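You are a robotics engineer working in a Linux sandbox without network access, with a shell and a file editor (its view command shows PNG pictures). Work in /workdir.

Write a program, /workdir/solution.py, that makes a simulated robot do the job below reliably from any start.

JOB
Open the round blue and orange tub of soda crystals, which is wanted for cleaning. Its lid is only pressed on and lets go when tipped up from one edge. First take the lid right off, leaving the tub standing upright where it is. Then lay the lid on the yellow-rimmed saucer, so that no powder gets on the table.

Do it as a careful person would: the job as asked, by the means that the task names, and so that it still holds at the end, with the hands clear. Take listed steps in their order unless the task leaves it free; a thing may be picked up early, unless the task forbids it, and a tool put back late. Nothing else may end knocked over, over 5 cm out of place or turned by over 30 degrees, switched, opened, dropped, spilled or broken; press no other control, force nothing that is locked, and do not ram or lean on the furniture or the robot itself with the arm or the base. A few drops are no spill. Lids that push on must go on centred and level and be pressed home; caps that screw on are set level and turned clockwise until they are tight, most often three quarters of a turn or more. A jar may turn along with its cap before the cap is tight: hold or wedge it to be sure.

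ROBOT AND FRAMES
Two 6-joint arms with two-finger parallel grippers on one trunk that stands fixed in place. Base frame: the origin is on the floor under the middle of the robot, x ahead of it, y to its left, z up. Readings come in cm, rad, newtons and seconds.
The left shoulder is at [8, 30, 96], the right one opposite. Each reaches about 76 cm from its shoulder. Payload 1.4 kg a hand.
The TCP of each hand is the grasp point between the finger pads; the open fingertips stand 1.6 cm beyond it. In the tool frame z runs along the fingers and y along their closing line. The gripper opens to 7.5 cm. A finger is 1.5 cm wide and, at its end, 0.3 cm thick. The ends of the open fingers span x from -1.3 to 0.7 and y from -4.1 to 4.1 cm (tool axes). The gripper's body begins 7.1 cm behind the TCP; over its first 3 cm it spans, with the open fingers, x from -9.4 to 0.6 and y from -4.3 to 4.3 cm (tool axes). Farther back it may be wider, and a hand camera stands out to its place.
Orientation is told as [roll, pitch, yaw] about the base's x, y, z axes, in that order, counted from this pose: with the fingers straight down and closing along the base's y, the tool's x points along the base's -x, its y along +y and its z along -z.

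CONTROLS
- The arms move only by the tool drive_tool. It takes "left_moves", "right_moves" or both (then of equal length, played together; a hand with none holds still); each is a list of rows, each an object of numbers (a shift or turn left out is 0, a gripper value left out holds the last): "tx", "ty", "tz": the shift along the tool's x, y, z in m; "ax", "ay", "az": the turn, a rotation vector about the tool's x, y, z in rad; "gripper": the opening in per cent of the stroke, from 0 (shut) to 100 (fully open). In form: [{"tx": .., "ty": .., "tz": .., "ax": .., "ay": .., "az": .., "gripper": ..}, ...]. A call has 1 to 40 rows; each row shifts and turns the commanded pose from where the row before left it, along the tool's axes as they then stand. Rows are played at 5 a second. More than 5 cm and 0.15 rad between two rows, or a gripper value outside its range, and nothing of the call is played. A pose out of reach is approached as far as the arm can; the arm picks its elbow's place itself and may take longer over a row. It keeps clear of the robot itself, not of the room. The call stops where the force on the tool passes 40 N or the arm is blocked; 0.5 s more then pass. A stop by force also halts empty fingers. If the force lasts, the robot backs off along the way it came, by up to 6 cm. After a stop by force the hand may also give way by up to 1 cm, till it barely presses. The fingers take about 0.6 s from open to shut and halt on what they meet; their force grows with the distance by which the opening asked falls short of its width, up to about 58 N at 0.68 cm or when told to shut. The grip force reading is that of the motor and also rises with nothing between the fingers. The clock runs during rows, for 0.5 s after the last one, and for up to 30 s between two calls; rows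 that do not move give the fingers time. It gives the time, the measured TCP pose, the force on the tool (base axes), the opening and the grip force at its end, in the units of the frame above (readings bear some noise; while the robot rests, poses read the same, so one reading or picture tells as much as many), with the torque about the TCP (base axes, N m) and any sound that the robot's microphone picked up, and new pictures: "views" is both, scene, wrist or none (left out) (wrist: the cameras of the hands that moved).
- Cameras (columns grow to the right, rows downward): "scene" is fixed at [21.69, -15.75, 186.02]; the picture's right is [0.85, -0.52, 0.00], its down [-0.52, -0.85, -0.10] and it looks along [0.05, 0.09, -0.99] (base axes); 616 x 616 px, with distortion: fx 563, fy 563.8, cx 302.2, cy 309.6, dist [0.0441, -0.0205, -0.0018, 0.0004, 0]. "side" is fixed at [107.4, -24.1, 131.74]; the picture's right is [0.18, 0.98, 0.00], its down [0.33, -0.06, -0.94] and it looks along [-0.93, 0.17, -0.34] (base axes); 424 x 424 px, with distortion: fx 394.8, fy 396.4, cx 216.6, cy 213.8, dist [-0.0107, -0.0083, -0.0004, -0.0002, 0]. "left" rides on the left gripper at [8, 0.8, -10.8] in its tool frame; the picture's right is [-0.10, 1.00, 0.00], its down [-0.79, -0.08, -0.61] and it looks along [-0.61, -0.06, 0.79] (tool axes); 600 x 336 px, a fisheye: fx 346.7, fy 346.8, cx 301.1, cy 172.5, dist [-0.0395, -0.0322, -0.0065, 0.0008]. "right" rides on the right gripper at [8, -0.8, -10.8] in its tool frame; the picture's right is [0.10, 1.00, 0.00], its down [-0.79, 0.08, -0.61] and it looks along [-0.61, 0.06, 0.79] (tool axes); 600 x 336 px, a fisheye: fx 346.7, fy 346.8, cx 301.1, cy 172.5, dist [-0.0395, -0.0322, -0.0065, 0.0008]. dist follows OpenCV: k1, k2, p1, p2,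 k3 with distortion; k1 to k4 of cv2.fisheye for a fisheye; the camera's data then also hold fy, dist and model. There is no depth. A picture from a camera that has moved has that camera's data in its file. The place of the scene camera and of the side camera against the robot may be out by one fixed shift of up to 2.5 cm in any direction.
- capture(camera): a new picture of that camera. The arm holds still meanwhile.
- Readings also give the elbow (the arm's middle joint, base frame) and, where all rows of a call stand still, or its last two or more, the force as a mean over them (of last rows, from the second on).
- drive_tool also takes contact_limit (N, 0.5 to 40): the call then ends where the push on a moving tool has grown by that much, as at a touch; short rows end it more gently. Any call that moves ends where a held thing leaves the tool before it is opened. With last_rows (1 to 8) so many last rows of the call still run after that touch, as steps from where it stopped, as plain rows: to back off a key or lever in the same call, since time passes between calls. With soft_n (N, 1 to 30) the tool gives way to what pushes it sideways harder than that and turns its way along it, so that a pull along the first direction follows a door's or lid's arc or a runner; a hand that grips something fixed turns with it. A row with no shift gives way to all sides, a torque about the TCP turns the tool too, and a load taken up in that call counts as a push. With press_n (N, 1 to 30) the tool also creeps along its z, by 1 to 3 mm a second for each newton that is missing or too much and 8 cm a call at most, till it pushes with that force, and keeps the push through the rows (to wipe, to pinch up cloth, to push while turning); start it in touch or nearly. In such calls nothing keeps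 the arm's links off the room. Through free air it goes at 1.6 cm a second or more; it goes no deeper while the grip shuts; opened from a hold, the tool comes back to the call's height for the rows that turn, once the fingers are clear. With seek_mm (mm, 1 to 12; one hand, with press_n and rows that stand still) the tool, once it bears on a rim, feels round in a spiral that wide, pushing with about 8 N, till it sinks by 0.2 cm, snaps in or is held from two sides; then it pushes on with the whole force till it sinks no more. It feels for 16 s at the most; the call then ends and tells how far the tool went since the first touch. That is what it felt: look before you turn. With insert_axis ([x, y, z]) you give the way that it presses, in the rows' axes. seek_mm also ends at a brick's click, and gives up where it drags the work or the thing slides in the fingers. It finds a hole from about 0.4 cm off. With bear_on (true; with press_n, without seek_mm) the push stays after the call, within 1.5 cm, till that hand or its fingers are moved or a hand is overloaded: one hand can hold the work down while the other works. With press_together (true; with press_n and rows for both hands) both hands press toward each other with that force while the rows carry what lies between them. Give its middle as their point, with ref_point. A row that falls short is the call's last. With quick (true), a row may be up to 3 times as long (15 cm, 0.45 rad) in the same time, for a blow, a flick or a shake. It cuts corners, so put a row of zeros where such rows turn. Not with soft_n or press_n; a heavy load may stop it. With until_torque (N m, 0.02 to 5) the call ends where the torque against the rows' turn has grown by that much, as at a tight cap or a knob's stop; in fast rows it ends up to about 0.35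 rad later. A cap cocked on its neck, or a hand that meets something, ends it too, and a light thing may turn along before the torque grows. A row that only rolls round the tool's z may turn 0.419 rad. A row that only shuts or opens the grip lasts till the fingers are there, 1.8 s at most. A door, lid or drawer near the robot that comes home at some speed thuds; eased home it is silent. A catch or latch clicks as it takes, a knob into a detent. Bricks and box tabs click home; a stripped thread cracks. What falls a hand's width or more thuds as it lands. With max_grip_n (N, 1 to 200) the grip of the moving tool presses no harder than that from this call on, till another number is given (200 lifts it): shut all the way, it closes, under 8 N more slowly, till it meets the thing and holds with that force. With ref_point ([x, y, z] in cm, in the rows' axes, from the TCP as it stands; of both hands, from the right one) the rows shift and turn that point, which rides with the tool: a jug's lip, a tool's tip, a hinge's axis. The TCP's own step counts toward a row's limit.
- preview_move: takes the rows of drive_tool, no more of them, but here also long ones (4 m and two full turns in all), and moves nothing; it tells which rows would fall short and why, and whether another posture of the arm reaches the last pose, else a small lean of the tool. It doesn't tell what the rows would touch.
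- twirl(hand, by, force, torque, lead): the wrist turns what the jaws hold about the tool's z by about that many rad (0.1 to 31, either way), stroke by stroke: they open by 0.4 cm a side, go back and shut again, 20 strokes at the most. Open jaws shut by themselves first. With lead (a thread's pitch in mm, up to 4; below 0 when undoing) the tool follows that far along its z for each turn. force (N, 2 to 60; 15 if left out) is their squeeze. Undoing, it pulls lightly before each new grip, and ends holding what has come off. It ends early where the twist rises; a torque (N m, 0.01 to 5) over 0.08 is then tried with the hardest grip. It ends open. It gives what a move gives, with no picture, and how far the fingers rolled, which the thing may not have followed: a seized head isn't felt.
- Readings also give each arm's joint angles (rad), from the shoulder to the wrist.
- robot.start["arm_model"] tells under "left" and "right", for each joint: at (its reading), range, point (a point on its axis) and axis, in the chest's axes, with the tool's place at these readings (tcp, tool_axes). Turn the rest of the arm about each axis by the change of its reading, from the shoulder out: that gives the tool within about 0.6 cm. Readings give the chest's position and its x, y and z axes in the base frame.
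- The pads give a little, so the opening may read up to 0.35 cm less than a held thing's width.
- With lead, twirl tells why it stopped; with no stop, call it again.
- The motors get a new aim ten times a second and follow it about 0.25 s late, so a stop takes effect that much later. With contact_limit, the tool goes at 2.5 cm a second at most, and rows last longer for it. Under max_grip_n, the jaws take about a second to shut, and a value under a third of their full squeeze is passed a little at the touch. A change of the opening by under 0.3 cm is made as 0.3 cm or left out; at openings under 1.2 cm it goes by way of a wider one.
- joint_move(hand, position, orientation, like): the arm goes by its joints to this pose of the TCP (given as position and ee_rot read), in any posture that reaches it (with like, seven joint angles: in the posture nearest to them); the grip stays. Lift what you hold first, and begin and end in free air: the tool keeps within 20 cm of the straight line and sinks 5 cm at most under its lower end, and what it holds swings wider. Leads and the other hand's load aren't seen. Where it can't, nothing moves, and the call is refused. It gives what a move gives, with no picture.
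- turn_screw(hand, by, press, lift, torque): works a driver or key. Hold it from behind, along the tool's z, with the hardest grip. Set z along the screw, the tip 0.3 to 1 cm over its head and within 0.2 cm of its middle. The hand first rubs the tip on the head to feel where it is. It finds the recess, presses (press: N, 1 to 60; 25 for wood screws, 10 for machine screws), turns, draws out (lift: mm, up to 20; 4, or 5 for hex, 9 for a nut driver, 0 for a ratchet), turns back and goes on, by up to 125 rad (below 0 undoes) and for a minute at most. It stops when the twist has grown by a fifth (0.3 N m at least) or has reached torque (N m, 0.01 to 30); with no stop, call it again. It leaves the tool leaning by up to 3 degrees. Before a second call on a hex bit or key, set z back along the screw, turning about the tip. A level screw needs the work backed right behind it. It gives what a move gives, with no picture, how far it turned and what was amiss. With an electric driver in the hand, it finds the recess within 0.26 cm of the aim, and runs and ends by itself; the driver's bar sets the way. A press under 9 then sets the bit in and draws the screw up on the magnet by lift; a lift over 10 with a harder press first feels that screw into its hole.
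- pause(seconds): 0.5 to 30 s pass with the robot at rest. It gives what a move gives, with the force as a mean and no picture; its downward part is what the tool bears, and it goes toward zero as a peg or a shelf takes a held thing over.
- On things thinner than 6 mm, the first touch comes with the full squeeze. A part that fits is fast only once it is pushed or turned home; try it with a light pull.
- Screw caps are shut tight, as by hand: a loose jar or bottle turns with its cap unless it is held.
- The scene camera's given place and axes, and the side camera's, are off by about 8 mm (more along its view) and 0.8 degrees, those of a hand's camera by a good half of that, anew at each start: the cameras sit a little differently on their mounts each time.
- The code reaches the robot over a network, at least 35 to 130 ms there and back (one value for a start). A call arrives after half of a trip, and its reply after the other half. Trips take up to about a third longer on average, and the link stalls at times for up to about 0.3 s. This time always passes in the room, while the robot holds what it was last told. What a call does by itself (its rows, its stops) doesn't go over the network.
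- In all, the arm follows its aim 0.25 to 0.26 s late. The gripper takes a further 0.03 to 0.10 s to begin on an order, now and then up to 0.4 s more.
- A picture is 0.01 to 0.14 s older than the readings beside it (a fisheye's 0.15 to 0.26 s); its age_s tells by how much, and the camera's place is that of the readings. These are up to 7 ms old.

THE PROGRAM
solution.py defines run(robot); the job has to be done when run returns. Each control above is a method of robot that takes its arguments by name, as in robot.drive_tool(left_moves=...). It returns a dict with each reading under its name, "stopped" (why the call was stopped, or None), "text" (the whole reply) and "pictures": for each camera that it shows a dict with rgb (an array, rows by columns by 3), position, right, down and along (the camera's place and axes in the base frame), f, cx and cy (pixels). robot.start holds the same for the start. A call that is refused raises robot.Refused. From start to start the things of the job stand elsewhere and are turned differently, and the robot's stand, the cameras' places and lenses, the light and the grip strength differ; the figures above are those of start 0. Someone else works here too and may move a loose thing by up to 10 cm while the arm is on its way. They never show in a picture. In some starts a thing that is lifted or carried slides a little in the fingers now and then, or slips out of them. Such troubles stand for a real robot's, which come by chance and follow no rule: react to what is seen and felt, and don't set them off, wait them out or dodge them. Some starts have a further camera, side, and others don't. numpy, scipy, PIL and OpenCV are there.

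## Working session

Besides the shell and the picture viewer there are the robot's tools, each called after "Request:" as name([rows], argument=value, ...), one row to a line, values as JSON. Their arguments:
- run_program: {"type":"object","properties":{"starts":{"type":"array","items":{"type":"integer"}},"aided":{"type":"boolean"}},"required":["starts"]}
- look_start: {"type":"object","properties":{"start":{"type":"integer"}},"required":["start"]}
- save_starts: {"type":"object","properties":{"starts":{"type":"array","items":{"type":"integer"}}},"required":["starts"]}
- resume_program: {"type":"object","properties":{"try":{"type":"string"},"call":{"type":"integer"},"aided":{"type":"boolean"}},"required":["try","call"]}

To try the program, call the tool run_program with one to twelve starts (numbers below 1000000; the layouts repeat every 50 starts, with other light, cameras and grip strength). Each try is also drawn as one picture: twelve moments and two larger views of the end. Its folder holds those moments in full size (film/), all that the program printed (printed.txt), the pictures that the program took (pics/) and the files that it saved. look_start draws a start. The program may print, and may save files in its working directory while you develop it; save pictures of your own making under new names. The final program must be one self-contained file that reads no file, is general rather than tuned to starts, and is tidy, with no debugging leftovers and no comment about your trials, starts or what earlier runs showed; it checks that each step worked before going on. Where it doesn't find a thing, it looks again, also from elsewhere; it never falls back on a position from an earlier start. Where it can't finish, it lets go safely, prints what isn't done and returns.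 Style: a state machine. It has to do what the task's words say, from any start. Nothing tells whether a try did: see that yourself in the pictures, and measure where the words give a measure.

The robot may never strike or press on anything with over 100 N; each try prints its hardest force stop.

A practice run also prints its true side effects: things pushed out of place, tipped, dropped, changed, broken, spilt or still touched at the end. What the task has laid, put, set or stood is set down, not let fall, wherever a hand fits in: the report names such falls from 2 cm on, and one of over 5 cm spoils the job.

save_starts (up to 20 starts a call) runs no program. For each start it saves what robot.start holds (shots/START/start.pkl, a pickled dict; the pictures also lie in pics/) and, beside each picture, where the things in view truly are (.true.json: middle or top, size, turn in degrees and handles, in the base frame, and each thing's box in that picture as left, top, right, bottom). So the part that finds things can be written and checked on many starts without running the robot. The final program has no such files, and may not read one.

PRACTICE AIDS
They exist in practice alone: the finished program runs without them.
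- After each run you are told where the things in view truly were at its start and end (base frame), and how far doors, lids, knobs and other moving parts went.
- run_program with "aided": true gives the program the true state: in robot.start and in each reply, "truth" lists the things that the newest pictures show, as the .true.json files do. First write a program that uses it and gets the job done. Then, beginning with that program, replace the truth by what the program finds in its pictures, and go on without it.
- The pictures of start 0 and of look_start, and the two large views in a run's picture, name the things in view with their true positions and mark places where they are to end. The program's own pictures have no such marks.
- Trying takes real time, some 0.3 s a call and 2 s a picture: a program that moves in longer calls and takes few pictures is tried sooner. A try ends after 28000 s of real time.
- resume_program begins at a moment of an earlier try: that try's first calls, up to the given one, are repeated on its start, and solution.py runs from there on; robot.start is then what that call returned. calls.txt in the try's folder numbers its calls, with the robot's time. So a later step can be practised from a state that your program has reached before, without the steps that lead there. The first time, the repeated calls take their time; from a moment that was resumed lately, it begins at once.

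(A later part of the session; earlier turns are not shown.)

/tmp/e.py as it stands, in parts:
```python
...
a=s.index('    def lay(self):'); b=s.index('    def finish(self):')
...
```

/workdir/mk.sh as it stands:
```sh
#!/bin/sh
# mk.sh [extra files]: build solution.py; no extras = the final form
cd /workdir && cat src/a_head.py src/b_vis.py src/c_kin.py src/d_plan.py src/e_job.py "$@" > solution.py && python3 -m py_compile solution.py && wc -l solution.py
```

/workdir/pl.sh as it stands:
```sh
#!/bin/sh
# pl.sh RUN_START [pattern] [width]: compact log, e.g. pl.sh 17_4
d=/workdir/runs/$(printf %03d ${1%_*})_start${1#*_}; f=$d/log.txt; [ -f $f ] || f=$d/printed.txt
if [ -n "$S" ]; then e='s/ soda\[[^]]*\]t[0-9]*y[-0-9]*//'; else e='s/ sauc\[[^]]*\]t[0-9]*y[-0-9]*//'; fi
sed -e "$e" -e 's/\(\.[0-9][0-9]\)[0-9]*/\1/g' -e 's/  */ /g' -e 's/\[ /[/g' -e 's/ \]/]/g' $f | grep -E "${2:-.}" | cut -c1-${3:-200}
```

View /workdir/v/ends.png

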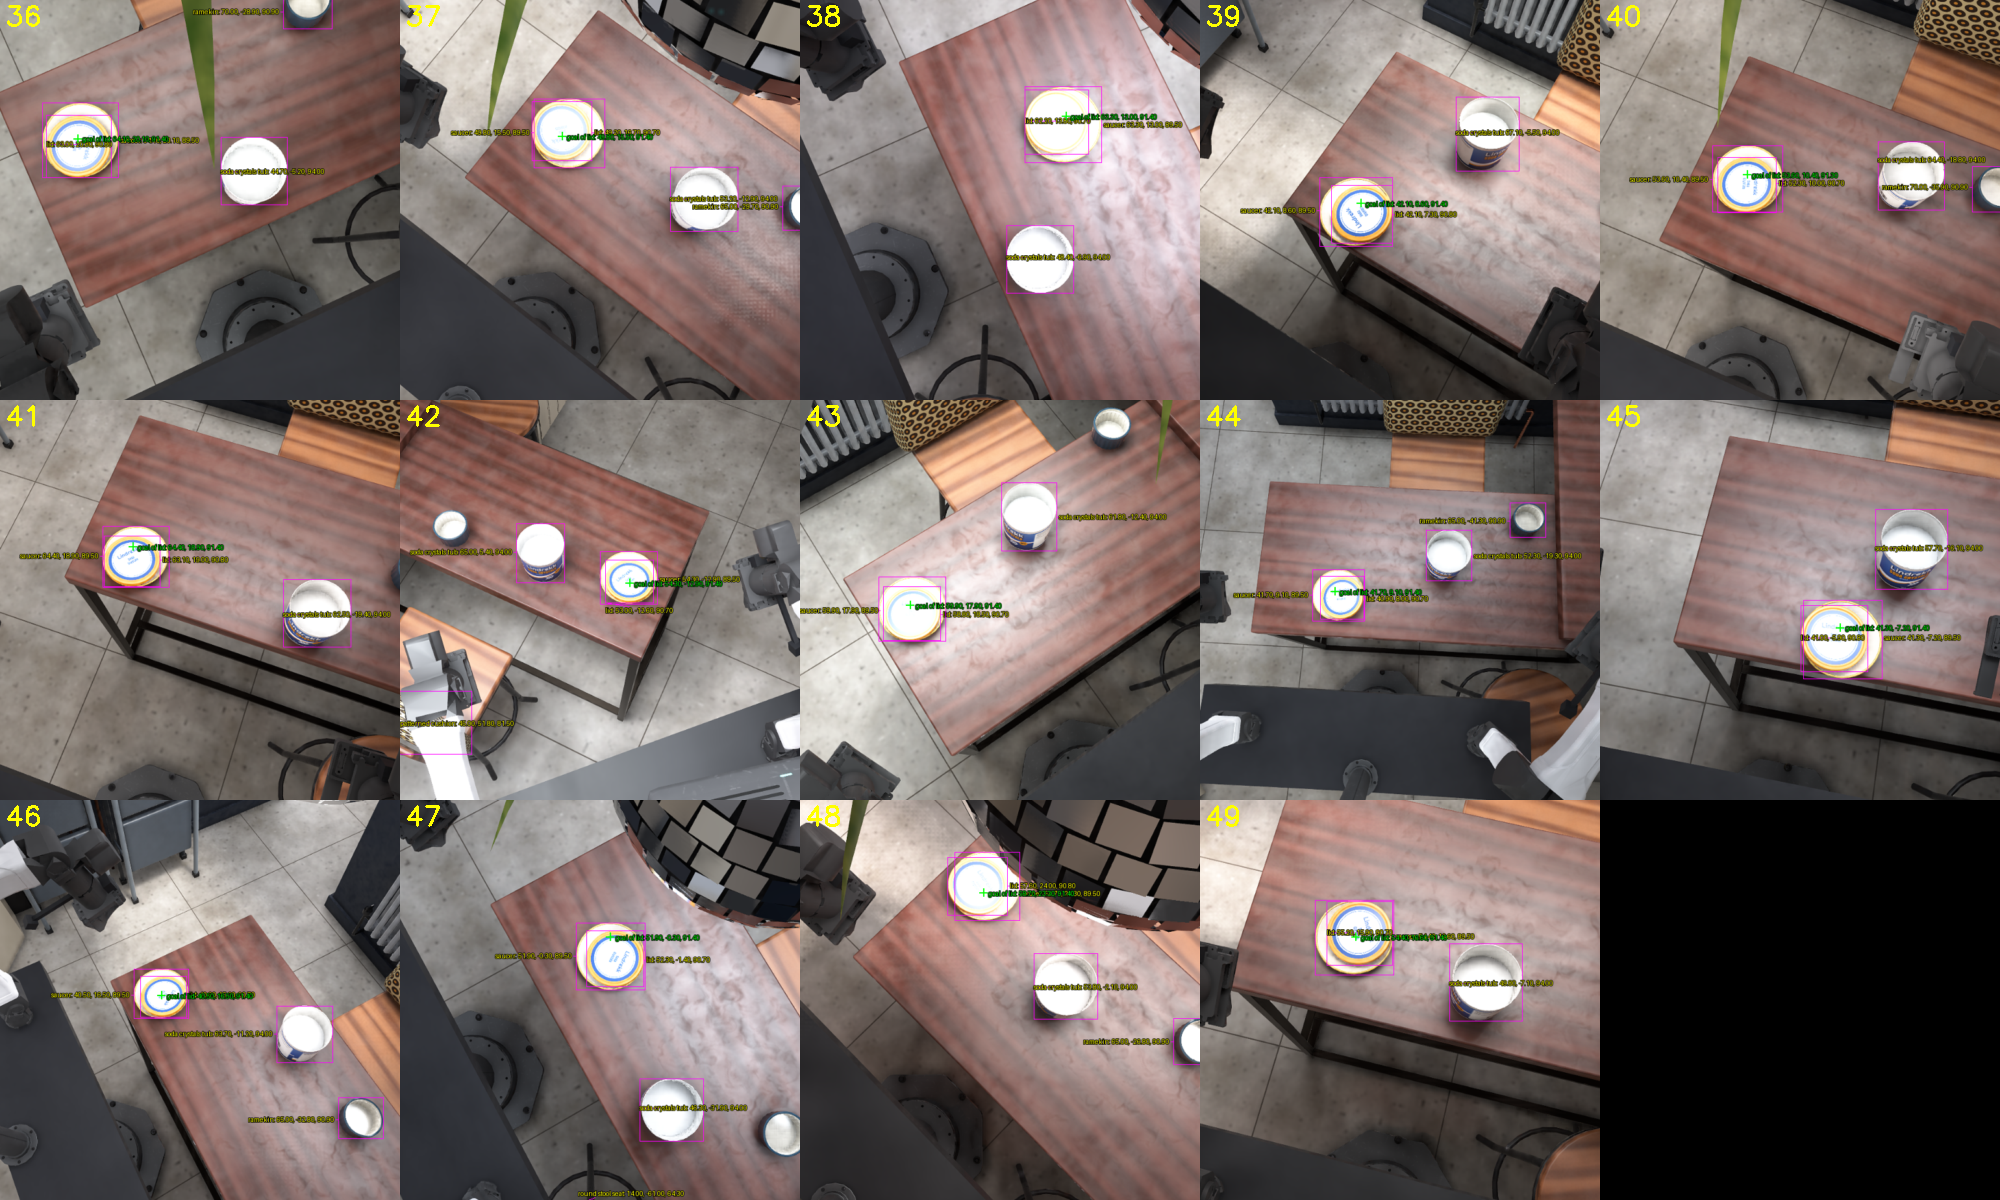

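View /workdir/runs/058_start46/film.png

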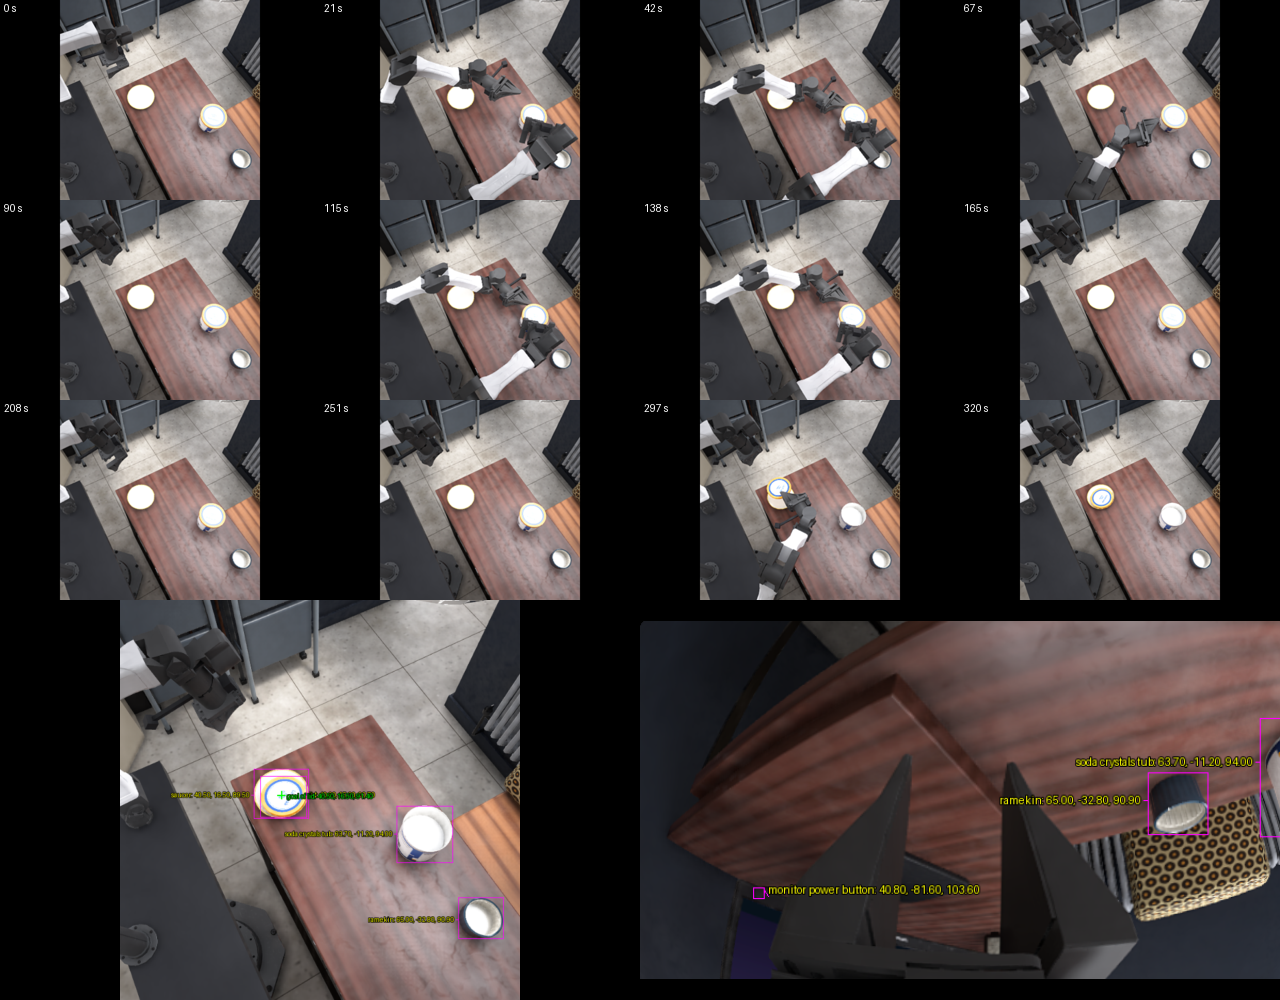

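```bash
cd /workdir; python3 - <<'EOF'
import cv2,glob,numpy as np
def sheet(d,names,out):
    ims=[]
    for n in names:
        im=cv2.imread(f'{d}/pics/{n}.png'); cv2.putText(im,n,(5,20),0,0.6,(0,255,255),2); ims.append(im)
    while len(ims)%3: ims.append(ims[0]*0)
    cv2.imwrite(out,np.vstack([np.hstack(ims[k:k+3]) for k in range(0,len(ims),3)]))
sheet('runs/058_start46',['029_left','032_left','052_right','058_right','112_left','148_left','190_left','192_left','216_right'],'v/a.png')
EOF
ls runs/057_start44/pics | grep png | tr '\n' ' '
```

```text
000_left.png 000_right.png 000_scene.png 000_side.png 005_scene.png 008_left.png 009_right.png 012_left.png 013_right.png 015_left.png 018_right.png 030_left.png 033_left.png 035_left.png 043_left.png 048_left.png 050_right.png 052_right.png 064_left.png 066_left.png 075_scene.png 078_right.png 080_right.png 083_right.png 088_right.png 090_right.png 096_right.png 106_right.png 109_right.png 112_scene.png 121_scene.png 
```

View /workdir/v/a.png

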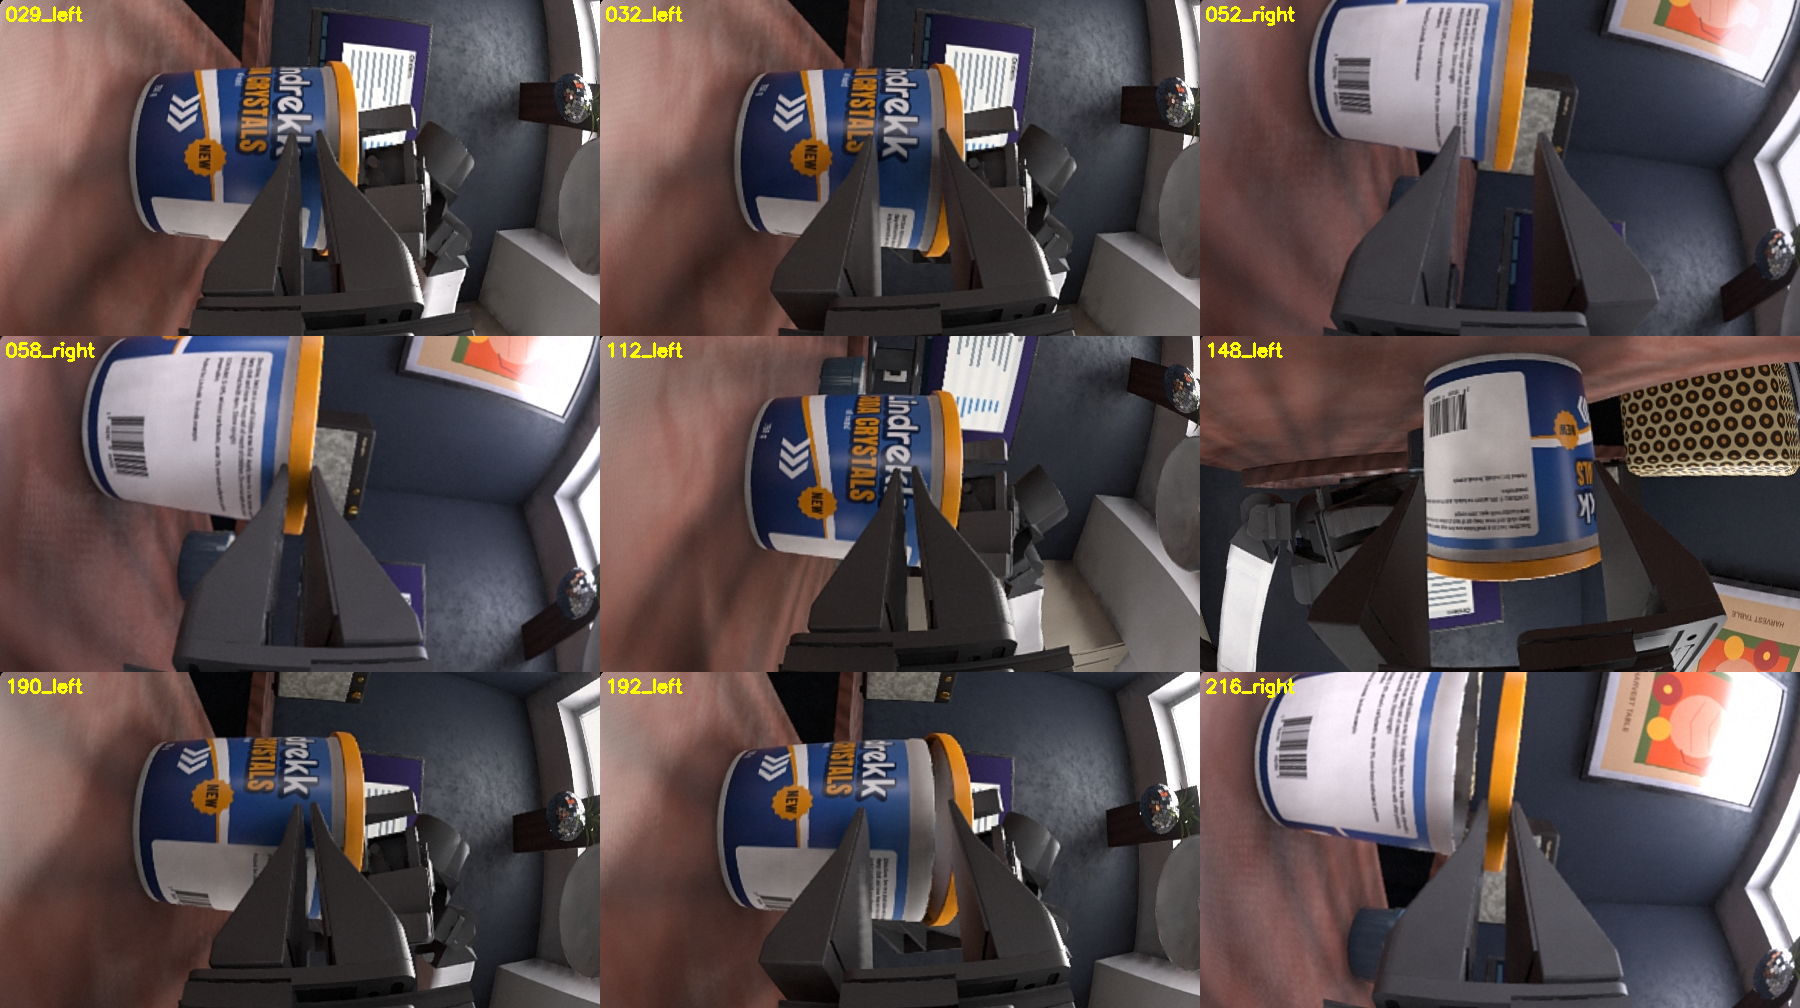

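```bash
cd /workdir; cp solution.py final_v13.py; ./mk.sh dev/dbg.py
```

```text
1566 solution.py
```

Request:
run_program(starts=[46,96,146,196,94], aided=true)

```text
start 46: the program ran to its end; ended at 126 s after 81 calls; force stops 0; side effects: none; picture: runs/059_start46/film.png
truly, at the start (base frame, cm): soda crystals tub middle [63.2, -12.0, 94.0], turned 133.0 degrees; lid middle [63.2, -12.0, 99.2], turned 133.0 degrees; saucer middle [40.6, 16.3, 89.5], turned -59.0 degrees; monitor power button middle [40.8, -81.6, 103.6], slid to -0.0 (shut 0.0, open 0.2); round stool seat middle [9.0, -56.0, 64.3], turned to -0.0 degrees (shut -1350.0, open 4050.0)
truly, at the end (base frame, cm): soda crystals tub middle [63.8, -12.2, 94.0], turned 130.0 degrees; lid middle [40.2, 17.5, 90.7], turned -127.0 degrees; saucer middle [40.5, 16.3, 89.5], turned -58.0 degrees; monitor power button middle [40.8, -81.6, 103.6], slid to -0.0 (shut 0.0, open 0.2); ramekin middle [65.0, -32.8, 90.9], turned -90.0 degrees
truly, parts that move: monitor power button slides from 0 (shut) to 2 (open) mm: -0 at the start, -0 to -0 on the way, -0 at the end; round stool seat turns from -1350 (shut) to 4050 (open) degrees: -0 at the start, -0 to -0 on the way, -0 at the end
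! Q12+ lid off 1.2 z90.7 t6 n81

start 96: the program ran to its end; ended at 126 s after 82 calls; force stops 0; side effects: none; picture: runs/059_start96/film.png
truly, at the start (base frame, cm): soda crystals tub middle [63.2, -12.0, 94.0], turned 133.0 degrees; lid middle [63.2, -12.0, 99.2], turned 133.0 degrees; saucer middle [40.6, 16.3, 89.5], turned -59.0 degrees; monitor power button middle [40.8, -81.6, 103.6], slid to -0.0 (shut 0.0, open 0.2); round stool seat middle [9.0, -56.0, 64.3], turned to -0.0 degrees (shut -1350.0, open 4050.0)
truly, at the end (base frame, cm): soda crystals tub middle [63.8, -12.1, 94.0], turned 130.0 degrees; lid middle [40.5, 14.9, 90.8], turned -131.0 degrees; saucer middle [40.6, 16.4, 89.5], turned -59.0 degrees; monitor power button middle [40.8, -81.6, 103.6], slid to -0.0 (shut 0.0, open 0.2); ramekin middle [65.0, -32.8, 90.9], turned -90.0 degrees
truly, parts that move: monitor power button slides from 0 (shut) to 2 (open) mm: -0 at the start, -0 to -0 on the way, -0 at the end; round stool seat turns from -1350 (shut) to 4050 (open) degrees: -0 at the start, -0 to -0 on the way, -0 at the end
! Q12+ lid off 1.5 z90.8 t8 n82

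start 146: the program ran to its end; ended at 262 s after 159 calls; force stops 0; side effects: tub with lid/cap on the floor; tub with lid/cap was dropped, not set down; picture: runs/059_start146/film.png
truly, at the start (base frame, cm): soda crystals tub middle [63.2, -12.0, 94.0], turned 133.0 degrees; lid middle [63.2, -12.0, 99.2], turned 133.0 degrees; saucer middle [40.6, 16.3, 89.5], turned -59.0 degrees; monitor power button middle [40.8, -81.6, 103.6], slid to -0.0 (shut 0.0, open 0.2); round stool seat middle [9.0, -56.0, 64.3], turned to -0.0 degrees (shut -1350.0, open 4050.0)
truly, at the end (base frame, cm): 
truly, parts that move: monitor power button slides from 0 (shut) to 2 (open) mm: -0 at the start, -0 to -0 on the way, -0 at the end; round stool seat turns from -1350 (shut) to 4050 (open) degrees: -0 at the start, -0 to -0 on the way, -0 at the end
! pry: stopped in row 1 (left hand): the arm was blocked (hand on s
! free: the lid does not come off
! pry: stopped in row 1 (left hand): the arm was blocked (hand on s
! sight_lid: the tub and its lid are not where they were
! sight_lid: the tub and its lid are not where they were
! sight_lid: the tub and its lid are not where they were
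! sight_lid: the tub and its lid are not where they were
! sight_lid: the tub and its lid are not where they were
Not done: take the lid off the tub and lay it on the saucer (the tub and its lid are not where they were).
! E lid off 14.3 z103.1 t86 n159

start 196: the program ran to its end; ended at 334 s after 192 calls; force stops 0; side effects: tub with lid/cap on the floor; tub with lid/cap was dropped, not set down; picture: runs/059_start196/film.png
truly, at the start (base frame, cm): soda crystals tub middle [63.2, -12.0, 94.0], turned 133.0 degrees; lid middle [63.2, -12.0, 99.2], turned 133.0 degrees; saucer middle [40.6, 16.3, 89.5], turned -59.0 degrees; monitor power button middle [40.8, -81.6, 103.6], slid to -0.0 (shut 0.0, open 0.2); round stool seat middle [9.0, -56.0, 64.3], turned to -0.0 degrees (shut -1350.0, open 4050.0)
truly, at the end (base frame, cm): soda crystals tub middle [62.8, -11.2, 94.0], turned 130.0 degrees; lid middle [38.1, -41.3, 1.6], turned 113.0 degrees; saucer middle [40.6, 16.3, 89.5], turned -59.0 degrees; monitor power button middle [40.8, -81.6, 103.6], slid to -0.0 (shut 0.0, open 0.2); ramekin middle [65.0, -32.8, 90.9], turned -90.0 degrees
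truly, parts that move: monitor power button slides from 0 (shut) to 2 (open) mm: -0 at the start, -0 to -0 on the way, -0 at the end; round stool seat turns from -1350 (shut) to 4050 (open) degrees: -0 at the start, -0 to -0 on the way, -0 at the end
! pry: stopped in row 2 (left hand): the arm was blocked (hand on s
! pry: stopped in row 1 (left hand): the arm was blocked (hand on s
! free: the lid does not come off
! unclamp: the lid does not let go
! sight_tub: the tub and its lid are not where they were
! sight_tub: the tub and its lid are not where they were
! sight_tub: the tub and its lid are not where they were
! sight_tub: the tub and its lid are not where they were
Not done: take the lid off the tub and lay it on the saucer (the tub and its lid are not where they were).
! E Q17- lid off 57.7 z1.6 t169 n192

start 94: the program ran to its end; ended at 156 s after 101 calls; force stops 0; side effects: none; picture: runs/059_start94/film.png
truly, at the start (base frame, cm): soda crystals tub middle [51.2, -18.7, 94.0], turned -117.0 degrees; lid middle [51.2, -18.7, 99.2], turned -117.0 degrees; saucer middle [41.9, 8.8, 89.5], turned -59.0 degrees; monitor power button middle [40.8, -76.6, 103.6], slid to -0.0 (shut 0.0, open 0.2); round stool seat middle [9.0, -51.0, 64.3], turned to -0.0 degrees (shut -1350.0, open 4050.0); ramekin middle [65.0, -41.3, 90.9], turned -90.0 degrees
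truly, at the end (base frame, cm): soda crystals tub middle [51.7, -18.7, 94.0], turned -118.0 degrees; lid middle [41.5, 9.8, 90.7], turned -105.0 degrees; saucer middle [41.8, 8.6, 89.5], turned -60.0 degrees; monitor power button middle [40.8, -76.6, 103.6], slid to -0.0 (shut 0.0, open 0.2); ramekin middle [65.0, -41.3, 90.9], turned -90.0 degrees
truly, parts that move: monitor power button slides from 0 (shut) to 2 (open) mm: -0 at the start, -0 to -0 on the way, -0 at the end; round stool seat turns from -1350 (shut) to 4050 (open) degrees: -0 at the start, -0 to -0 on the way, -0 at the end
! draw: stopped in row 5 (right hand): the held thing left the tool;
! Q12+ lid off 1.2 z90.7 t7 n101
```

```bash
cd /workdir; ./pl.sh 59_146 '^[a-z!]|PLAN|SQUEEZE|POPPED|STOP|lid_gap|#[0-9]+ t' 230 | head -120
```

```text
soda[63.2,-12.0,94.0]t0y133 lid[63.2,-12.0,99.2]t0y133
survey
 #1 t4 | l [33.54 30. 106.93] e[-0.27 -0.05 -0.08] w7.49 F[-2 0 -2] m0.18 | r [28.18 -46.38 106.89] e[-0.25 0.03 -0.13] w7.49 F[-2 1 -2] m0.18 soda[63.2,-12.0,94.0]t0y133 lid[63.2,-12.0,99.2]t0y133
sight_tub
 PLAN [64.93 -12.49 100.21] [42.09 16.41 91.01] left in -90 hd -70 dip -4 s0.98 off[0. 0. 0.] | right in 60 hd 60 dip 36 s0.00 off[0. 0. 0.] [np.float64(0.2), np.float64(0.0)]
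 #5 t14 | l [63.27 -1.73 109.78] e[0.04 0.24 0.06] w7.49 F[-6 2 0] m0.44 | r [55.3 -19.8 108.02] e[-0.29 -0.23 0.31] w7.49 F[-2 0 -1] m0.29 soda[63.2,-12.0,94.0]t0y133 lid[63.2,-12.0,99.2]t0y133
 PLAN [64.93 -12.49 100.21] [42.09 16.41 91.01] left in -95 hd -65 dip -2 s0.98 off[-3.26 -0.02 1.22] | right in 65 hd 65 dip 36 s0.00 off[-1.17 1.12 0.04] [np.float64(0.1), np.float64(0.0)]
 #8 t20 | l [59.3 -2.22 110.32] e[0.26 -0.05 -0.6] w0.35 F[7 -3 0] m0.54 | r [55.57 -19.94 108.08] e[-0.17 -0.04 0.33] w7.49 F[-2 0 -1] m0.27 soda[63.2,-12.0,94.0]t0y133 lid[63.2,-12.0,99.2]t0y133
 #11 t24 | l [63.08 -4.02 99.37] e[-0.11 0.25 0.21] w0.35 F[-4 2 2] m0.49 | r [61.24 -17.98 96.53] e[-0.08 0.02 0.43] w7.49 F[-13 2 -4] m0.48 soda[63.2,-12.0,94.0]t0y133 lid[63.2,-12.0,99.2]t0y133
clamp
 #13 t26 | l [62.73 -5.29 99.21] e[-0.04 0.18 -1.18] w0.35 F[-1 1 -2] m0.53 soda[63.2,-12.0,94.0]t0y133 lid[63.2,-12.0,99.2]t0y133
 #15 t27 | r [60.8 -17.3 96.13] e[0.06 -0.27 -0.86] w7.49 F[7 0 1] m0.48 soda[63.2,-12.0,94.0]t0y133 lid[63.2,-12.0,99.2]t0y133
 #16 t28 | r [60.72 -16.96 96.87] e[0.02 -0.03 -0.67] w7.49 F[8 -1 2] m0.48 soda[63.2,-12.0,94.0]t0y133 lid[63.2,-12.0,99.2]t0y133
 #18 t30 | l [62.62 -5.99 99.52] e[-0.1 0.38 0.6] w0.35 F[-4 3 2] m0.54 | r [61.03 -16.03 97.02] e[-0.29 -0.08 0.58] w7.49 F[-7 0 -2] m0.48 soda[63.2,-12.0,94.0]t0y133 lid[63.2,-12.0,99.2]t0y133
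 #19 t31 | r [61.19 -16.24 96.67] e[-0.11 0.13 0.52] w7.49 F[-8 2 -2] m0.48 soda[63.2,-12.0,94.0]t0y133 lid[63.2,-12.0,99.2]t0y133
 #20 t33 | l [63.03 -6.59 99.43] e[0.37 0.81 0.59] w0.35 F[-4 5 1] m0.56 | r [61.4 -15.6 96.58] e[-0.24 -0.41 0.33] w7.49 F[-7 -1 -2] m0.49 soda[63.3,-12.1,94.0]t0y131 lid[63.3,-12.1,99.2]t0y131
 #21 t34 | l [62.89 -6.81 99.47] e[1.39 2.14 0.64] w0.35 F[-5 8 3] m0.56 | r [61.39 -15.46 96.55] e[0.27 -1.7 0.56] w7.49 F[-1 -4 1] m0.49 soda[63.3,-12.1,94.0]t0y131 lid[63.3,-12.1,99.2]t0y131
 #22 t34 | l [62.83 -6.94 99.51] e[2.53 3.49 0.69] w0.35 F[0 8 1] m0.56 | r [61.38 -15.33 96.47] e[0.82 -2.99 0.72] w7.49 F[-6 -6 1] m0.49 soda[63.4,-12.1,94.0]t0y131 lid[63.4,-12.1,99.2]t0y131
 #23 t35 | l [62.81 -7.13 99.52] e[3.74 4.75 0.72] w0.35 F[1 10 2] m0.56 | r [61.38 -15.18 96.42] e[1.41 -4.22 0.9] w7.49 F[-1 -8 4] m0.49 soda[63.4,-12.1,94.0]t0y131 lid[63.4,-12.1,99.2]t0y131
 #24 t36 | l [62.73 -7.28 99.53] e[4.95 6.01 0.74] w0.35 F[0 12 2] m0.56 | r [61.38 -15.01 96.22] e[2.04 -5.42 0.92] w7.49 F[6 -12 5] m0.49 soda[63.4,-12.1,94.0]t0y131 lid[63.4,-12.1,99.2]t0y131
 SQUEEZE 12.0 [(array([-4., -10., -0.]), 0.75), (array([0., 11., -2.]), 0.66)]
pry
 #25 t37 | l [62.86 -7.28 100.] e[5.06 5.98 -2.46] w0.90 F[-1 13 -2] m0.56 soda[63.4,-12.1,94.0]t0y130 lid[63.4,-12.1,99.2]t0y130
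 #27 STOP stopped in row 1 (left hand): the arm was blocked (hand on something outside); the commanded pose is now the measured one []
 #27 t39 | l [63.41 -6.68 99.] e[-0.02 0.01 0.05] w2.69 F[-1 1 0] m0.59 soda[63.5,-12.1,94.0]t0y130 lid[63.5,-12.1,99.2]t0y130
! pry: stopped in row 1 (left hand): the arm was blocked (hand on s
recover
 #28 t40 | l [63.34 -6.74 98.85] e[-0.08 -0.05 -0.09] w0.39 F[0 0 0] m0.60 soda[63.5,-12.1,94.0]t0y130 lid[63.5,-12.1,99.2]t0y130
 #29 t42 | r [61.57 -15.65 95.9] e[-0.01 -0.01 -0.02] w7.49 F[2 -1 1] m0.52 soda[63.5,-12.1,94.0]t0y130 lid[63.5,-12.1,99.2]t0y130
 #30 t43 | l [63.27 -6.69 99.13] e[-0.26 -0.1 -0.04] w0.39 F[-4 3 2] m0.56 | r [61.46 -15.72 96.36] e[-0.11 -0. -0.18] w7.49 F[-5 0 -2] m0.48 soda[63.4,-12.2,94.0]t0y130 lid[63.4,-12.2,99.2]t0y130
 #31 t45 | l [62.92 -1.97 99.61] e[0.02 -0.57 -0.42] w0.39 F[5 -2 -2] m0.47 | r [59.25 -19.87 96.36] e[0.34 0.53 -0.75] w7.49 F[8 -1 2] m0.42 soda[63.4,-12.2,94.0]t0y130 lid[63.4,-12.2,99.2]t0y130
survey
 #32 t51 | l [34.78 30.38 106.72] e[0.92 0.37 -0.32] w0.39 F[3 0 3] m0.23 | r [28.98 -46.82 106.43] e[0.53 -0.46 -0.58] w7.49 F[3 -1 2] m0.19 soda[63.4,-12.2,94.0]t0y130 lid[63.4,-12.2,99.2]t0y130
sight_lid
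 PLAN [65.16 -12.73 100.21] [42.09 16.41 91.01] right in -15 hd -15 dip 2 s1.00 off[-1.94 1.21 0.43] [0. 0. 0.]
 #36 t58 | r [51.79 -5.79 112.72] e[0.12 0.14 0.67] w7.49 F[1 -1 2] m0.35 soda[63.4,-12.2,94.0]t0y130 lid[63.4,-12.2,99.2]t0y130
 PLAN [65.16 -12.73 100.21] [42.09 16.41 91.01] right in -15 hd -15 dip 2 s1.00 off[-2.07 0.27 0.45] [0. 0. 0.]
 #38 t61 | r [51.76 -6.44 111.64] e[0.21 0.44 -0.43] w3.04 F[4 4 0] m0.35 soda[63.4,-12.2,94.0]t0y130 lid[63.4,-12.2,99.2]t0y130
 #40 t65 | r [55.43 -10.63 100.13] e[0.16 0.2 0.59] w3.04 F[0 0 2] m0.40 soda[63.4,-12.2,94.0]t0y130 lid[63.4,-12.2,99.2]t0y130
pinch
 #42 t66 | r [55.93 -10.46 100.68] e[-0.22 0.12 0.07] w3.04 F[-3 -2 2] m0.41 soda[63.4,-12.2,94.0]t0y130 lid[63.4,-12.2,99.2]t0y130
 #43 t67 | r [56.87 -10.92 100.35] e[-0.2 0.05 0.24] w3.04 F[-4 -1 1] m0.41 soda[63.4,-12.2,94.0]t0y130 lid[63.4,-12.2,99.2]t0y130
 #44 t68 | r [56.73 -10.73 100.56] e[0.21 0.15 -0.35] w3.04 F[3 1 -1] m0.41 soda[63.4,-12.2,94.0]t0y130 lid[63.4,-12.2,99.2]t0y130
 #45 t70 | r [57.71 -11.02 100.7] e[-0.39 0.22 0.58] w3.04 F[-5 -2 2] m0.41 soda[63.6,-12.2,94.0]t0y129 lid[63.6,-12.2,99.2]t0y129
 #46 t72 | r [57.83 -10.96 100.58] e[-0.27 0.27 0.46] w0.86 F[-5 0 1] m0.41 soda[63.8,-12.2,94.0]t0y129 lid[63.8,-12.2,99.2]t0y129
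free
 #48 t74 | r [57.67 -10.74 100.79] e[-0.13 0.06 -1.62] w0.86 F[1 0 -5] m0.40 soda[63.8,-12.2,94.0]t0y129 lid[63.8,-12.2,99.2]t0y129
 #49 t76 | r [57.73 -10.92 101.06] e[-0.06 0.18 -2.94] w0.86 F[0 1 -6] m0.41 soda[63.6,-12.3,94.1]t2y130 lid[63.8,-12.2,99.4]t2y130
 #50 t77 | r [57.57 -10.74 101.2] e[0.11 0.17 -3.21] w0.86 F[4 1 -6] m0.41 soda[63.5,-12.3,94.1]t2y130 lid[63.7,-12.2,99.4]t2y130
 #51 t79 | r [57.54 -10.91 101.38] e[-0.01 0.11 -3.72] w0.86 F[1 1 -5] m0.41 soda[63.3,-12.3,94.2]t3y130 lid[63.6,-12.2,99.5]t4y130
 #52 t82 | r [57.89 -10.94 100.6] e[0.02 0.17 0.53] w0.86 F[-1 0 2] m0.41 soda[63.9,-12.2,94.0]t0y129 lid[63.9,-12.2,99.2]t0y129
! free: the lid does not come off
recover
 #53 t83 | r [57.89 -10.93 100.61] e[0.02 0.18 0.54] w3.04 F[-3 0 3] m0.42 soda[64.0,-12.2,94.0]t0y129 lid[64.0,-12.2,99.2]t0y129
 #54 t84 | r [55.05 -10.45 100.15] e[0.21 -0. -0.78] w3.04 F[5 4 -3] m0.41 soda[64.0,-12.2,94.0]t0y129 lid[64.0,-12.2,99.2]t0y129
survey
 #55 t90 | l [33.91 30.02 106.93] e[0.09 -0.03 -0.09] w0.39 F[0 1 -1] m0.19 | r [28.52 -46.41 106.42] e[0.09 0. -0.6] w3.04 F[0 1 -3] m0.20 soda[64.0,-12.2,94.0]t0y129 lid[64.0,-12.2,99.2]t0y129
sight_tub
 PLAN [65.63 -12.73 100.21] [42.09 16.41 91.01] left in -110 hd -80 dip -2 s0.98 off[-4.09 0.04 1.63] | right in 50 hd 50 dip 36 s0.00 off[-2.66 0.17 0.79] [np.float64(0.2), np.float64(0.0)]
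 #59 t99 | l [61.8 2.66 115.43] e[0.03 0.41 0.28] w7.49 F[0 0 -1] m0.19 | r [51.21 -24.46 111.68] e[-0.27 -0.22 0.19] w7.49 F[0 0 0] m0.27 soda[64.0,-12.2,94.0]t0y129 lid[64.0,-12.2,99.2]t0y129
 PLAN [65.63 -12.73 100.21] [42.09 16.41 91.01] left in -110 hd -80 dip -2 s0.98 off[-3.32 -0.06 0.66] | right in 50 hd 50 dip 36 s0.00 off[-1.04 1.03 -0.15] [np.float64(0.3), np.float64(0.0)]
 #62 t102 | l [62.33 2.48 114.7] e[-0.2 0.34 0.52] w0.35 F[-5 1 -2] m0.19 | r [52.99 -23.39 111.03] e[-0.11 -0.03 0.46] w7.49 F[-8 -1 -8] m0.22 soda[64.0,-12.2,94.0]t0y129 lid[64.0,-12.2,99.2]t0y129
 #65 t107 | l [65.54 -5.28 98.5] e[-0.27 0.04 0.37] w0.35 F[-7 2 2] m0.29 | r [60.02 -16.85 96.33] e[0.01 -0.36 0.87] w7.49 F[0 -1 2] m0.61 soda[64.0,-12.2,94.0]t0y129 lid[64.0,-12.2,99.2]t0y129
clamp
 #67 t109 | l [65.29 -6.13 98.37] e[0.02 -0.11 -1.49] w0.35 F[4 -1 -3] m0.30 soda[64.0,-12.2,94.0]t0y129 lid[64.0,-12.2,99.2]t0y129
 #68 t110 | l [65.34 -5.81 99.68] e[0.08 -0.21 -0.56] w0.35 F[6 -2 -2] m0.30 soda[64.0,-12.2,94.0]t0y129 lid[64.0,-12.2,99.2]t0y129
 #69 t111 | l [65.07 -6. 99.29] e[-0.11 0.09 0.6] w0.35 F[-5 2 1] m0.29 soda[64.0,-12.2,94.0]t0y129 lid[64.0,-12.2,99.2]t0y129
 #72 t113 | r [60.28 -16.07 96.99] e[-0.29 -0.17 -0.17] w7.49 F[-5 0 -2] m0.61 soda[64.0,-12.2,94.0]t0y129 lid[64.0,-12.2,99.2]t0y129
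 #74 t116 | l [65.15 -6.42 99.26] e[-0.03 0.41 0.4] w0.35 F[-6 3 2] m0.31 | r [60.82 -15.53 96.91] e[-0.27 -0.13 0.25] w7.49 F[-2 -1 0] m0.61 soda[64.0,-12.2,94.0]t0y129 lid[64.0,-12.2,99.2]t0y129
 #75 t117 | l [64.83 -7.18 98.79] e[0.22 0.54 -0.84] w0.35 F[10 -2 -2] m0.33 | r [61.15 -15.01 96.68] e[-0.15 -0.26 0.35] w7.49 F[0 0 1] m0.62 soda[64.0,-12.2,94.0]t0y129 lid[64.0,-12.2,99.2]t0y129
 #76 t118 | l [64.93 -6.95 98.79] e[0.02 0.11 -1.03] w0.35 F[6 -3 -3] m0.33 soda[64.0,-12.2,94.0]t0y129 lid[64.0,-12.2,99.2]t0y129
 #77 t119 | l [64.81 -7.14 98.89] e[0.16 0.42 -0.65] w0.35 F[-6 2 0] m0.32 soda[64.0,-12.2,94.0]t0y129 lid[64.0,-12.2,99.2]t0y129
ease
 #78 t120 | l [64.7 -7.36 98.87] e[1.4 1.84 -0.61] w0.35 F[-5 5 -1] m0.32 | r [61.12 -14.89 96.58] e[0.14 -1.43 0.41] w7.49 F[-7 -4 1] m0.62 soda[64.0,-12.2,94.0]t0y129 lid[64.0,-12.2,99.2]t0y129
 #79 t121 | l [64.62 -7.55 98.95] e[2.7 3.23 -0.49] w0.35 F[7 4 -2] m0.32 | r [61.11 -14.73 96.54] e[0.47 -2.55 0.52] w7.49 F[-5 -6 1] m0.62 soda[64.0,-12.2,94.0]t0y129 lid[64.0,-12.2,99.2]t0y129
 SQUEEZE 6.0 [(array([-3., -5., 1.]), 0.47), (array([3., 6., -2.]), 0.51)]
 #80 t123 | l [62.85 -6.56 98.82] e[2.85 2.68 -0.6] w0.35 F[8 2 -2] m0.32 | r [59.86 -13.85 95.75] e[1.3 -3.04 -0.29] w7.49 F[5 -6 2] m0.64 soda[62.7,-11.4,94.0]t0y131 lid[62.7,-11.4,99.2]t0y131
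 #81 t125 | l [63.03 -5.97 98.66] e[0.38 0.14 -0.86] w0.35 F[-6 2 0] m0.31 | r [59.86 -14.06 95.72] e[0.56 -0.75 -0.61] w7.49 F[3 -1 -1] m0.65 soda[62.7,-11.4,94.0]t0y131 lid[62.7,-11.4,99.2]t0y131
 #82 t127 | l [62.98 -5.97 98.82] e[0.05 -0.04 -1.68] w0.35 F[-3 1 -1] m0.31 | r [59.63 -14.43 96.18] e[-0.09 -0.29 -1.54] w7.49 F[0 1 -2] m0.63 soda[62.7,-11.4,94.0]t0y131 lid[62.7,-11.4,99.2]t0y131
 #83 t128 | r [59.72 -14.23 96.56] e[-0.35 -0.57 -1.9] w7.49 F[-1 0 -3] m0.63 soda[62.7,-11.4,94.0]t0y131 lid[62.7,-11.4,99.2]t0y131
 #84 t130 | l [64.39 -3.29 99.54] e[-0.14 0.02 0.52] w0.35 F[-6 2 2] m0.26 | r [57.97 -16.32 97.21] e[0.03 -0.04 -0.68] w7.49 F[6 0 0] m0.61 soda[62.7,-11.4,94.0]t0y131 lid[62.7,-11.4,99.2]t0y131
sight_tub
 PLAN [65.63 -12.73 100.21] [42.09 16.41 91.01] left in -110 hd -80 dip -2 s0.98 off[-4.73 1.14 1.4] | right in 50 hd 50 dip 36 s0.00 off[-3.04 2.09 0.52] [np.float64(0.2), np.float64(0.0)]
 #85 t133 | l [61.44 3.4 114.43] e[0.32 0.05 -0.48] w7.49 F[6 -1 1] m0.17 | r [51.91 -22.8 111.45] e[-0.16 0.39 0.21] w7.49 F[-5 1 -4] m0.17 soda[62.7,-11.4,94.0]t0y131 lid[62.7,-11.4,99.2]t0y131
 PLAN [65.63 -12.73 100.21] [42.09 16.41 91.01] left in -110 hd -80 dip -2 s0.98 off[-4.45 0.93 0.77] | right in 50 hd 50 dip 36 s0.00 off[-2.27 1.59 -0.1] [np.float64(0.2), np.float64(0.0)]
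 #88 t136 | l [61.38 3.26 114.3] e[-0.01 0.13 0.02] w0.47 F[0 0 -1] m0.17 | r [52.05 -22.81 109.92] e[0.2 -0.01 -0.67] w7.49 F[7 -1 4] m0.27 soda[62.7,-11.4,94.0]t0y131 lid[62.7,-11.4,99.2]t0y131
 #91 t141 | l [64.51 -4.34 98.7] e[-0.01 0.21 0.39] w0.47 F[0 1 1] m0.28 | r [58.86 -15.88 96.35] e[0.09 -0.16 0.72] w7.49 F[1 -1 2] m0.62 soda[62.7,-11.4,94.0]t0y131 lid[62.7,-11.4,99.2]t0y131
clamp
 #93 t142 | l [64.05 -5.05 98.41] e[0.21 0.27 -1.09] w0.47 F[5 -2 -3] m0.29 soda[62.7,-11.4,94.0]t0y131 lid[62.7,-11.4,99.2]t0y131
 #94 t143 | l [64.06 -5.08 99.7] e[0.19 0.4 -1.04] w0.47 F[3 -1 -2] m0.30 soda[62.7,-11.4,94.0]t0y131 lid[62.7,-11.4,99.2]t0y131
 #95 t144 | l [63.99 -5.12 99.37] e[0.26 0.43 1.14] w0.47 F[0 1 2] m0.29 soda[62.7,-11.4,94.0]t0y131 lid[62.7,-11.4,99.2]t0y131
 #98 t147 | r [58.79 -15.36 96.63] e[-0.04 -0.33 0.27] w7.49 F[-9 -1 -3] m0.62 soda[62.7,-11.4,94.0]t0y131 lid[62.7,-11.4,99.2]t0y131
 #100 t149 | l [63.64 -6.01 98.82] e[0.15 0.26 -0.29] w0.47 F[3 -1 -1] m0.31 | r [59.75 -14.76 97.05] e[-0.1 -0.19 0.38] w7.49 F[-6 0 0] m0.62 soda[62.7,-11.4,94.0]t0y131 lid[62.7,-11.4,99.2]t0y131
 #101 t150 | l [63.73 -5.79 99.06] e[-0.07 0.1 -0.34] w0.47 F[-3 0 0] m0.31 | r [59.45 -14.79 96.66] e[0.09 -0.09 -0.54] w7.49 F[6 0 1] m0.62 soda[62.7,-11.4,94.0]t0y131 lid[62.7,-11.4,99.2]t0y131
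 #102 t152 | l [63.59 -6.4 99.12] e[0.14 0.59 -0.58] w0.47 F[1 1 -2] m0.32 | r [59.87 -14.23 96.69] e[-0.15 -0.33 0.3] w7.49 F[-2 -2 2] m0.63 soda[62.7,-11.4,94.0]t0y131 lid[62.7,-11.4,99.2]t0y131
 #103 t153 | l [63.47 -6.61 99.11] e[1.33 1.97 -0.54] w0.47 F[-1 5 0] m0.32 | r [59.85 -14.11 96.66] e[0.14 -1.45 0.4] w7.49 F[1 -3 2] m0.63 soda[62.7,-11.4,94.0]t0y131 lid[62.7,-11.4,99.2]t0y131
 #104 t153 | l [63.41 -6.82 99.16] e[2.62 3.29 -0.44] w0.47 F[-4 9 0] m0.33 | r [59.85 -14. 96.58] e[0.47 -2.56 0.45] w7.49 F[-3 -6 1] m0.63 soda[62.7,-11.4,94.0]t0y130 lid[62.7,-11.4,99.2]t0y130
 #105 t154 | l [63.38 -6.99 99.22] e[3.98 4.6 -0.33] w0.47 F[2 9 -3] m0.33 | r [59.86 -13.88 96.58] e[0.83 -3.66 0.54] w7.49 F[2 -9 4] m0.63 soda[62.8,-11.5,94.0]t0y130 lid[62.8,-11.5,99.2]t0y130
 #106 t155 | l [63.29 -7.17 99.26] e[5.33 5.85 -0.24] w0.47 F[2 13 -3] m0.33 | r [59.84 -13.76 96.51] e[1.22 -4.74 0.59] w7.49 F[-3 -10 4] m0.63 soda[62.8,-11.5,94.0]t0y130 lid[62.8,-11.5,99.2]t0y130
 #107 t156 | l [63.21 -7.34 99.25] e[6.73 7.04 -0.2] w0.47 F[0 15 0] m0.33 | r [59.86 -13.7 96.48] e[1.67 -5.86 0.66] w7.49 F[-1 -11 6] m0.63 soda[62.8,-11.5,94.0]t0y130 lid[62.8,-11.5,99.2]t0y130
 SQUEEZE 15.0 [(array([-6., -13., 0.]), 0.93), (array([4., 14., -3.]), 0.73)]
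pry
 #109 STOP stopped in row 1 (left hand): the arm was blocked (hand on something outside); the commanded pose is now the measured one []
 #109 t158 | l [64.15 -6.79 100.38] e[-0.03 -0.03 -0.07] w3.43 F[-1 2 0] m0.36 soda[62.9,-11.7,94.0]t0y129 lid[62.9,-11.7,99.4]t0y130
! pry: stopped in row 1 (left hand): the arm was blocked (hand on s
recover
 #110 t159 | l [64.12 -6.74 101.1] e[-0.05 0.02 0.63] w0.86 F[2 0 0] m0.35 soda[62.8,-11.8,94.0]t0y129 lid[62.9,-11.8,100.0]t9y130
 #111 t160 | r [59.93 -14.45 96.19] e[-0.02 -0.03 0.02] w7.49 F[1 0 1] m0.66 soda[62.8,-11.8,94.0]t0y129 lid[62.9,-11.8,100.0]t9y130
 #112 t162 | l [64.12 -6.62 100.96] e[-0.18 -0.03 2.44] w0.86 F[-5 2 3] m0.32 | r [60.02 -14.57 96.57] e[0.05 0.05 -0.73] w7.49 F[9 0 2] m0.62 soda[62.8,-11.7,94.0]t0y129 lid[62.8,-11.6,100.1]t9y129
 #113 t163 | l [64.08 -6.71 100.88] e[0.21 0.23 3.69] w0.86 F[0 2 4] m0.32 soda[62.8,-11.7,94.0]t0y129 lid[62.8,-11.6,100.1]t9y129
 #114 t164 | l [64.08 -6.69 100.86] e[0.18 0.08 3.8] w0.86 F[-2 1 4] m0.32 soda[62.8,-11.7,94.0]t0y129 lid[62.8,-11.6,100.1]t9y129
 #115 t165 | l [64.09 -6.69 100.85] e[0.18 0.07 3.86] w0.86 F[-3 2 4] m0.32 soda[62.8,-11.7,94.0]t0y129 lid[62.8,-11.6,100.1]t9y129
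 #116 t168 | l [64.43 -2.65 100.11] e[-0.57 -1.14 1.89] w0.86 F[4 -4 1] m0.22 | r [56.54 -17.71 96.98] e[0.26 0.62 -0.34] w7.49 F[4 0 1] m0.57 soda[62.0,-10.7,94.0]t0y133 lid[62.7,-7.9,99.9]t14y127
survey
 #117 t174 | l [34.76 30.6 107.31] e[0.95 0.58 0.3] w0.82 F[3 0 3] m0.17 | r [29.34 -46.94 106.16] e[0.87 -0.58 -0.86] w7.49 F[0 0 -2] m0.22 soda[62.0,-10.7,94.0]t0y133 lid[39.5,30.6,103.5]t86y-18
sight_lid
 PLAN [61.72 16.67 100.21] [37.29 -22.72 91.01] left in -45 hd -45 dip 2 s-1.00 off[0. 0. 1.32] [0. 0. 0.]
 #122 t183 | l [52.88 22.53 111.49] e[-0.01 -0.14 0.46] w7.49 F[-1 -1 2] m0.34 
! sight_lid: the tub and its lid are not where they were
recover
```

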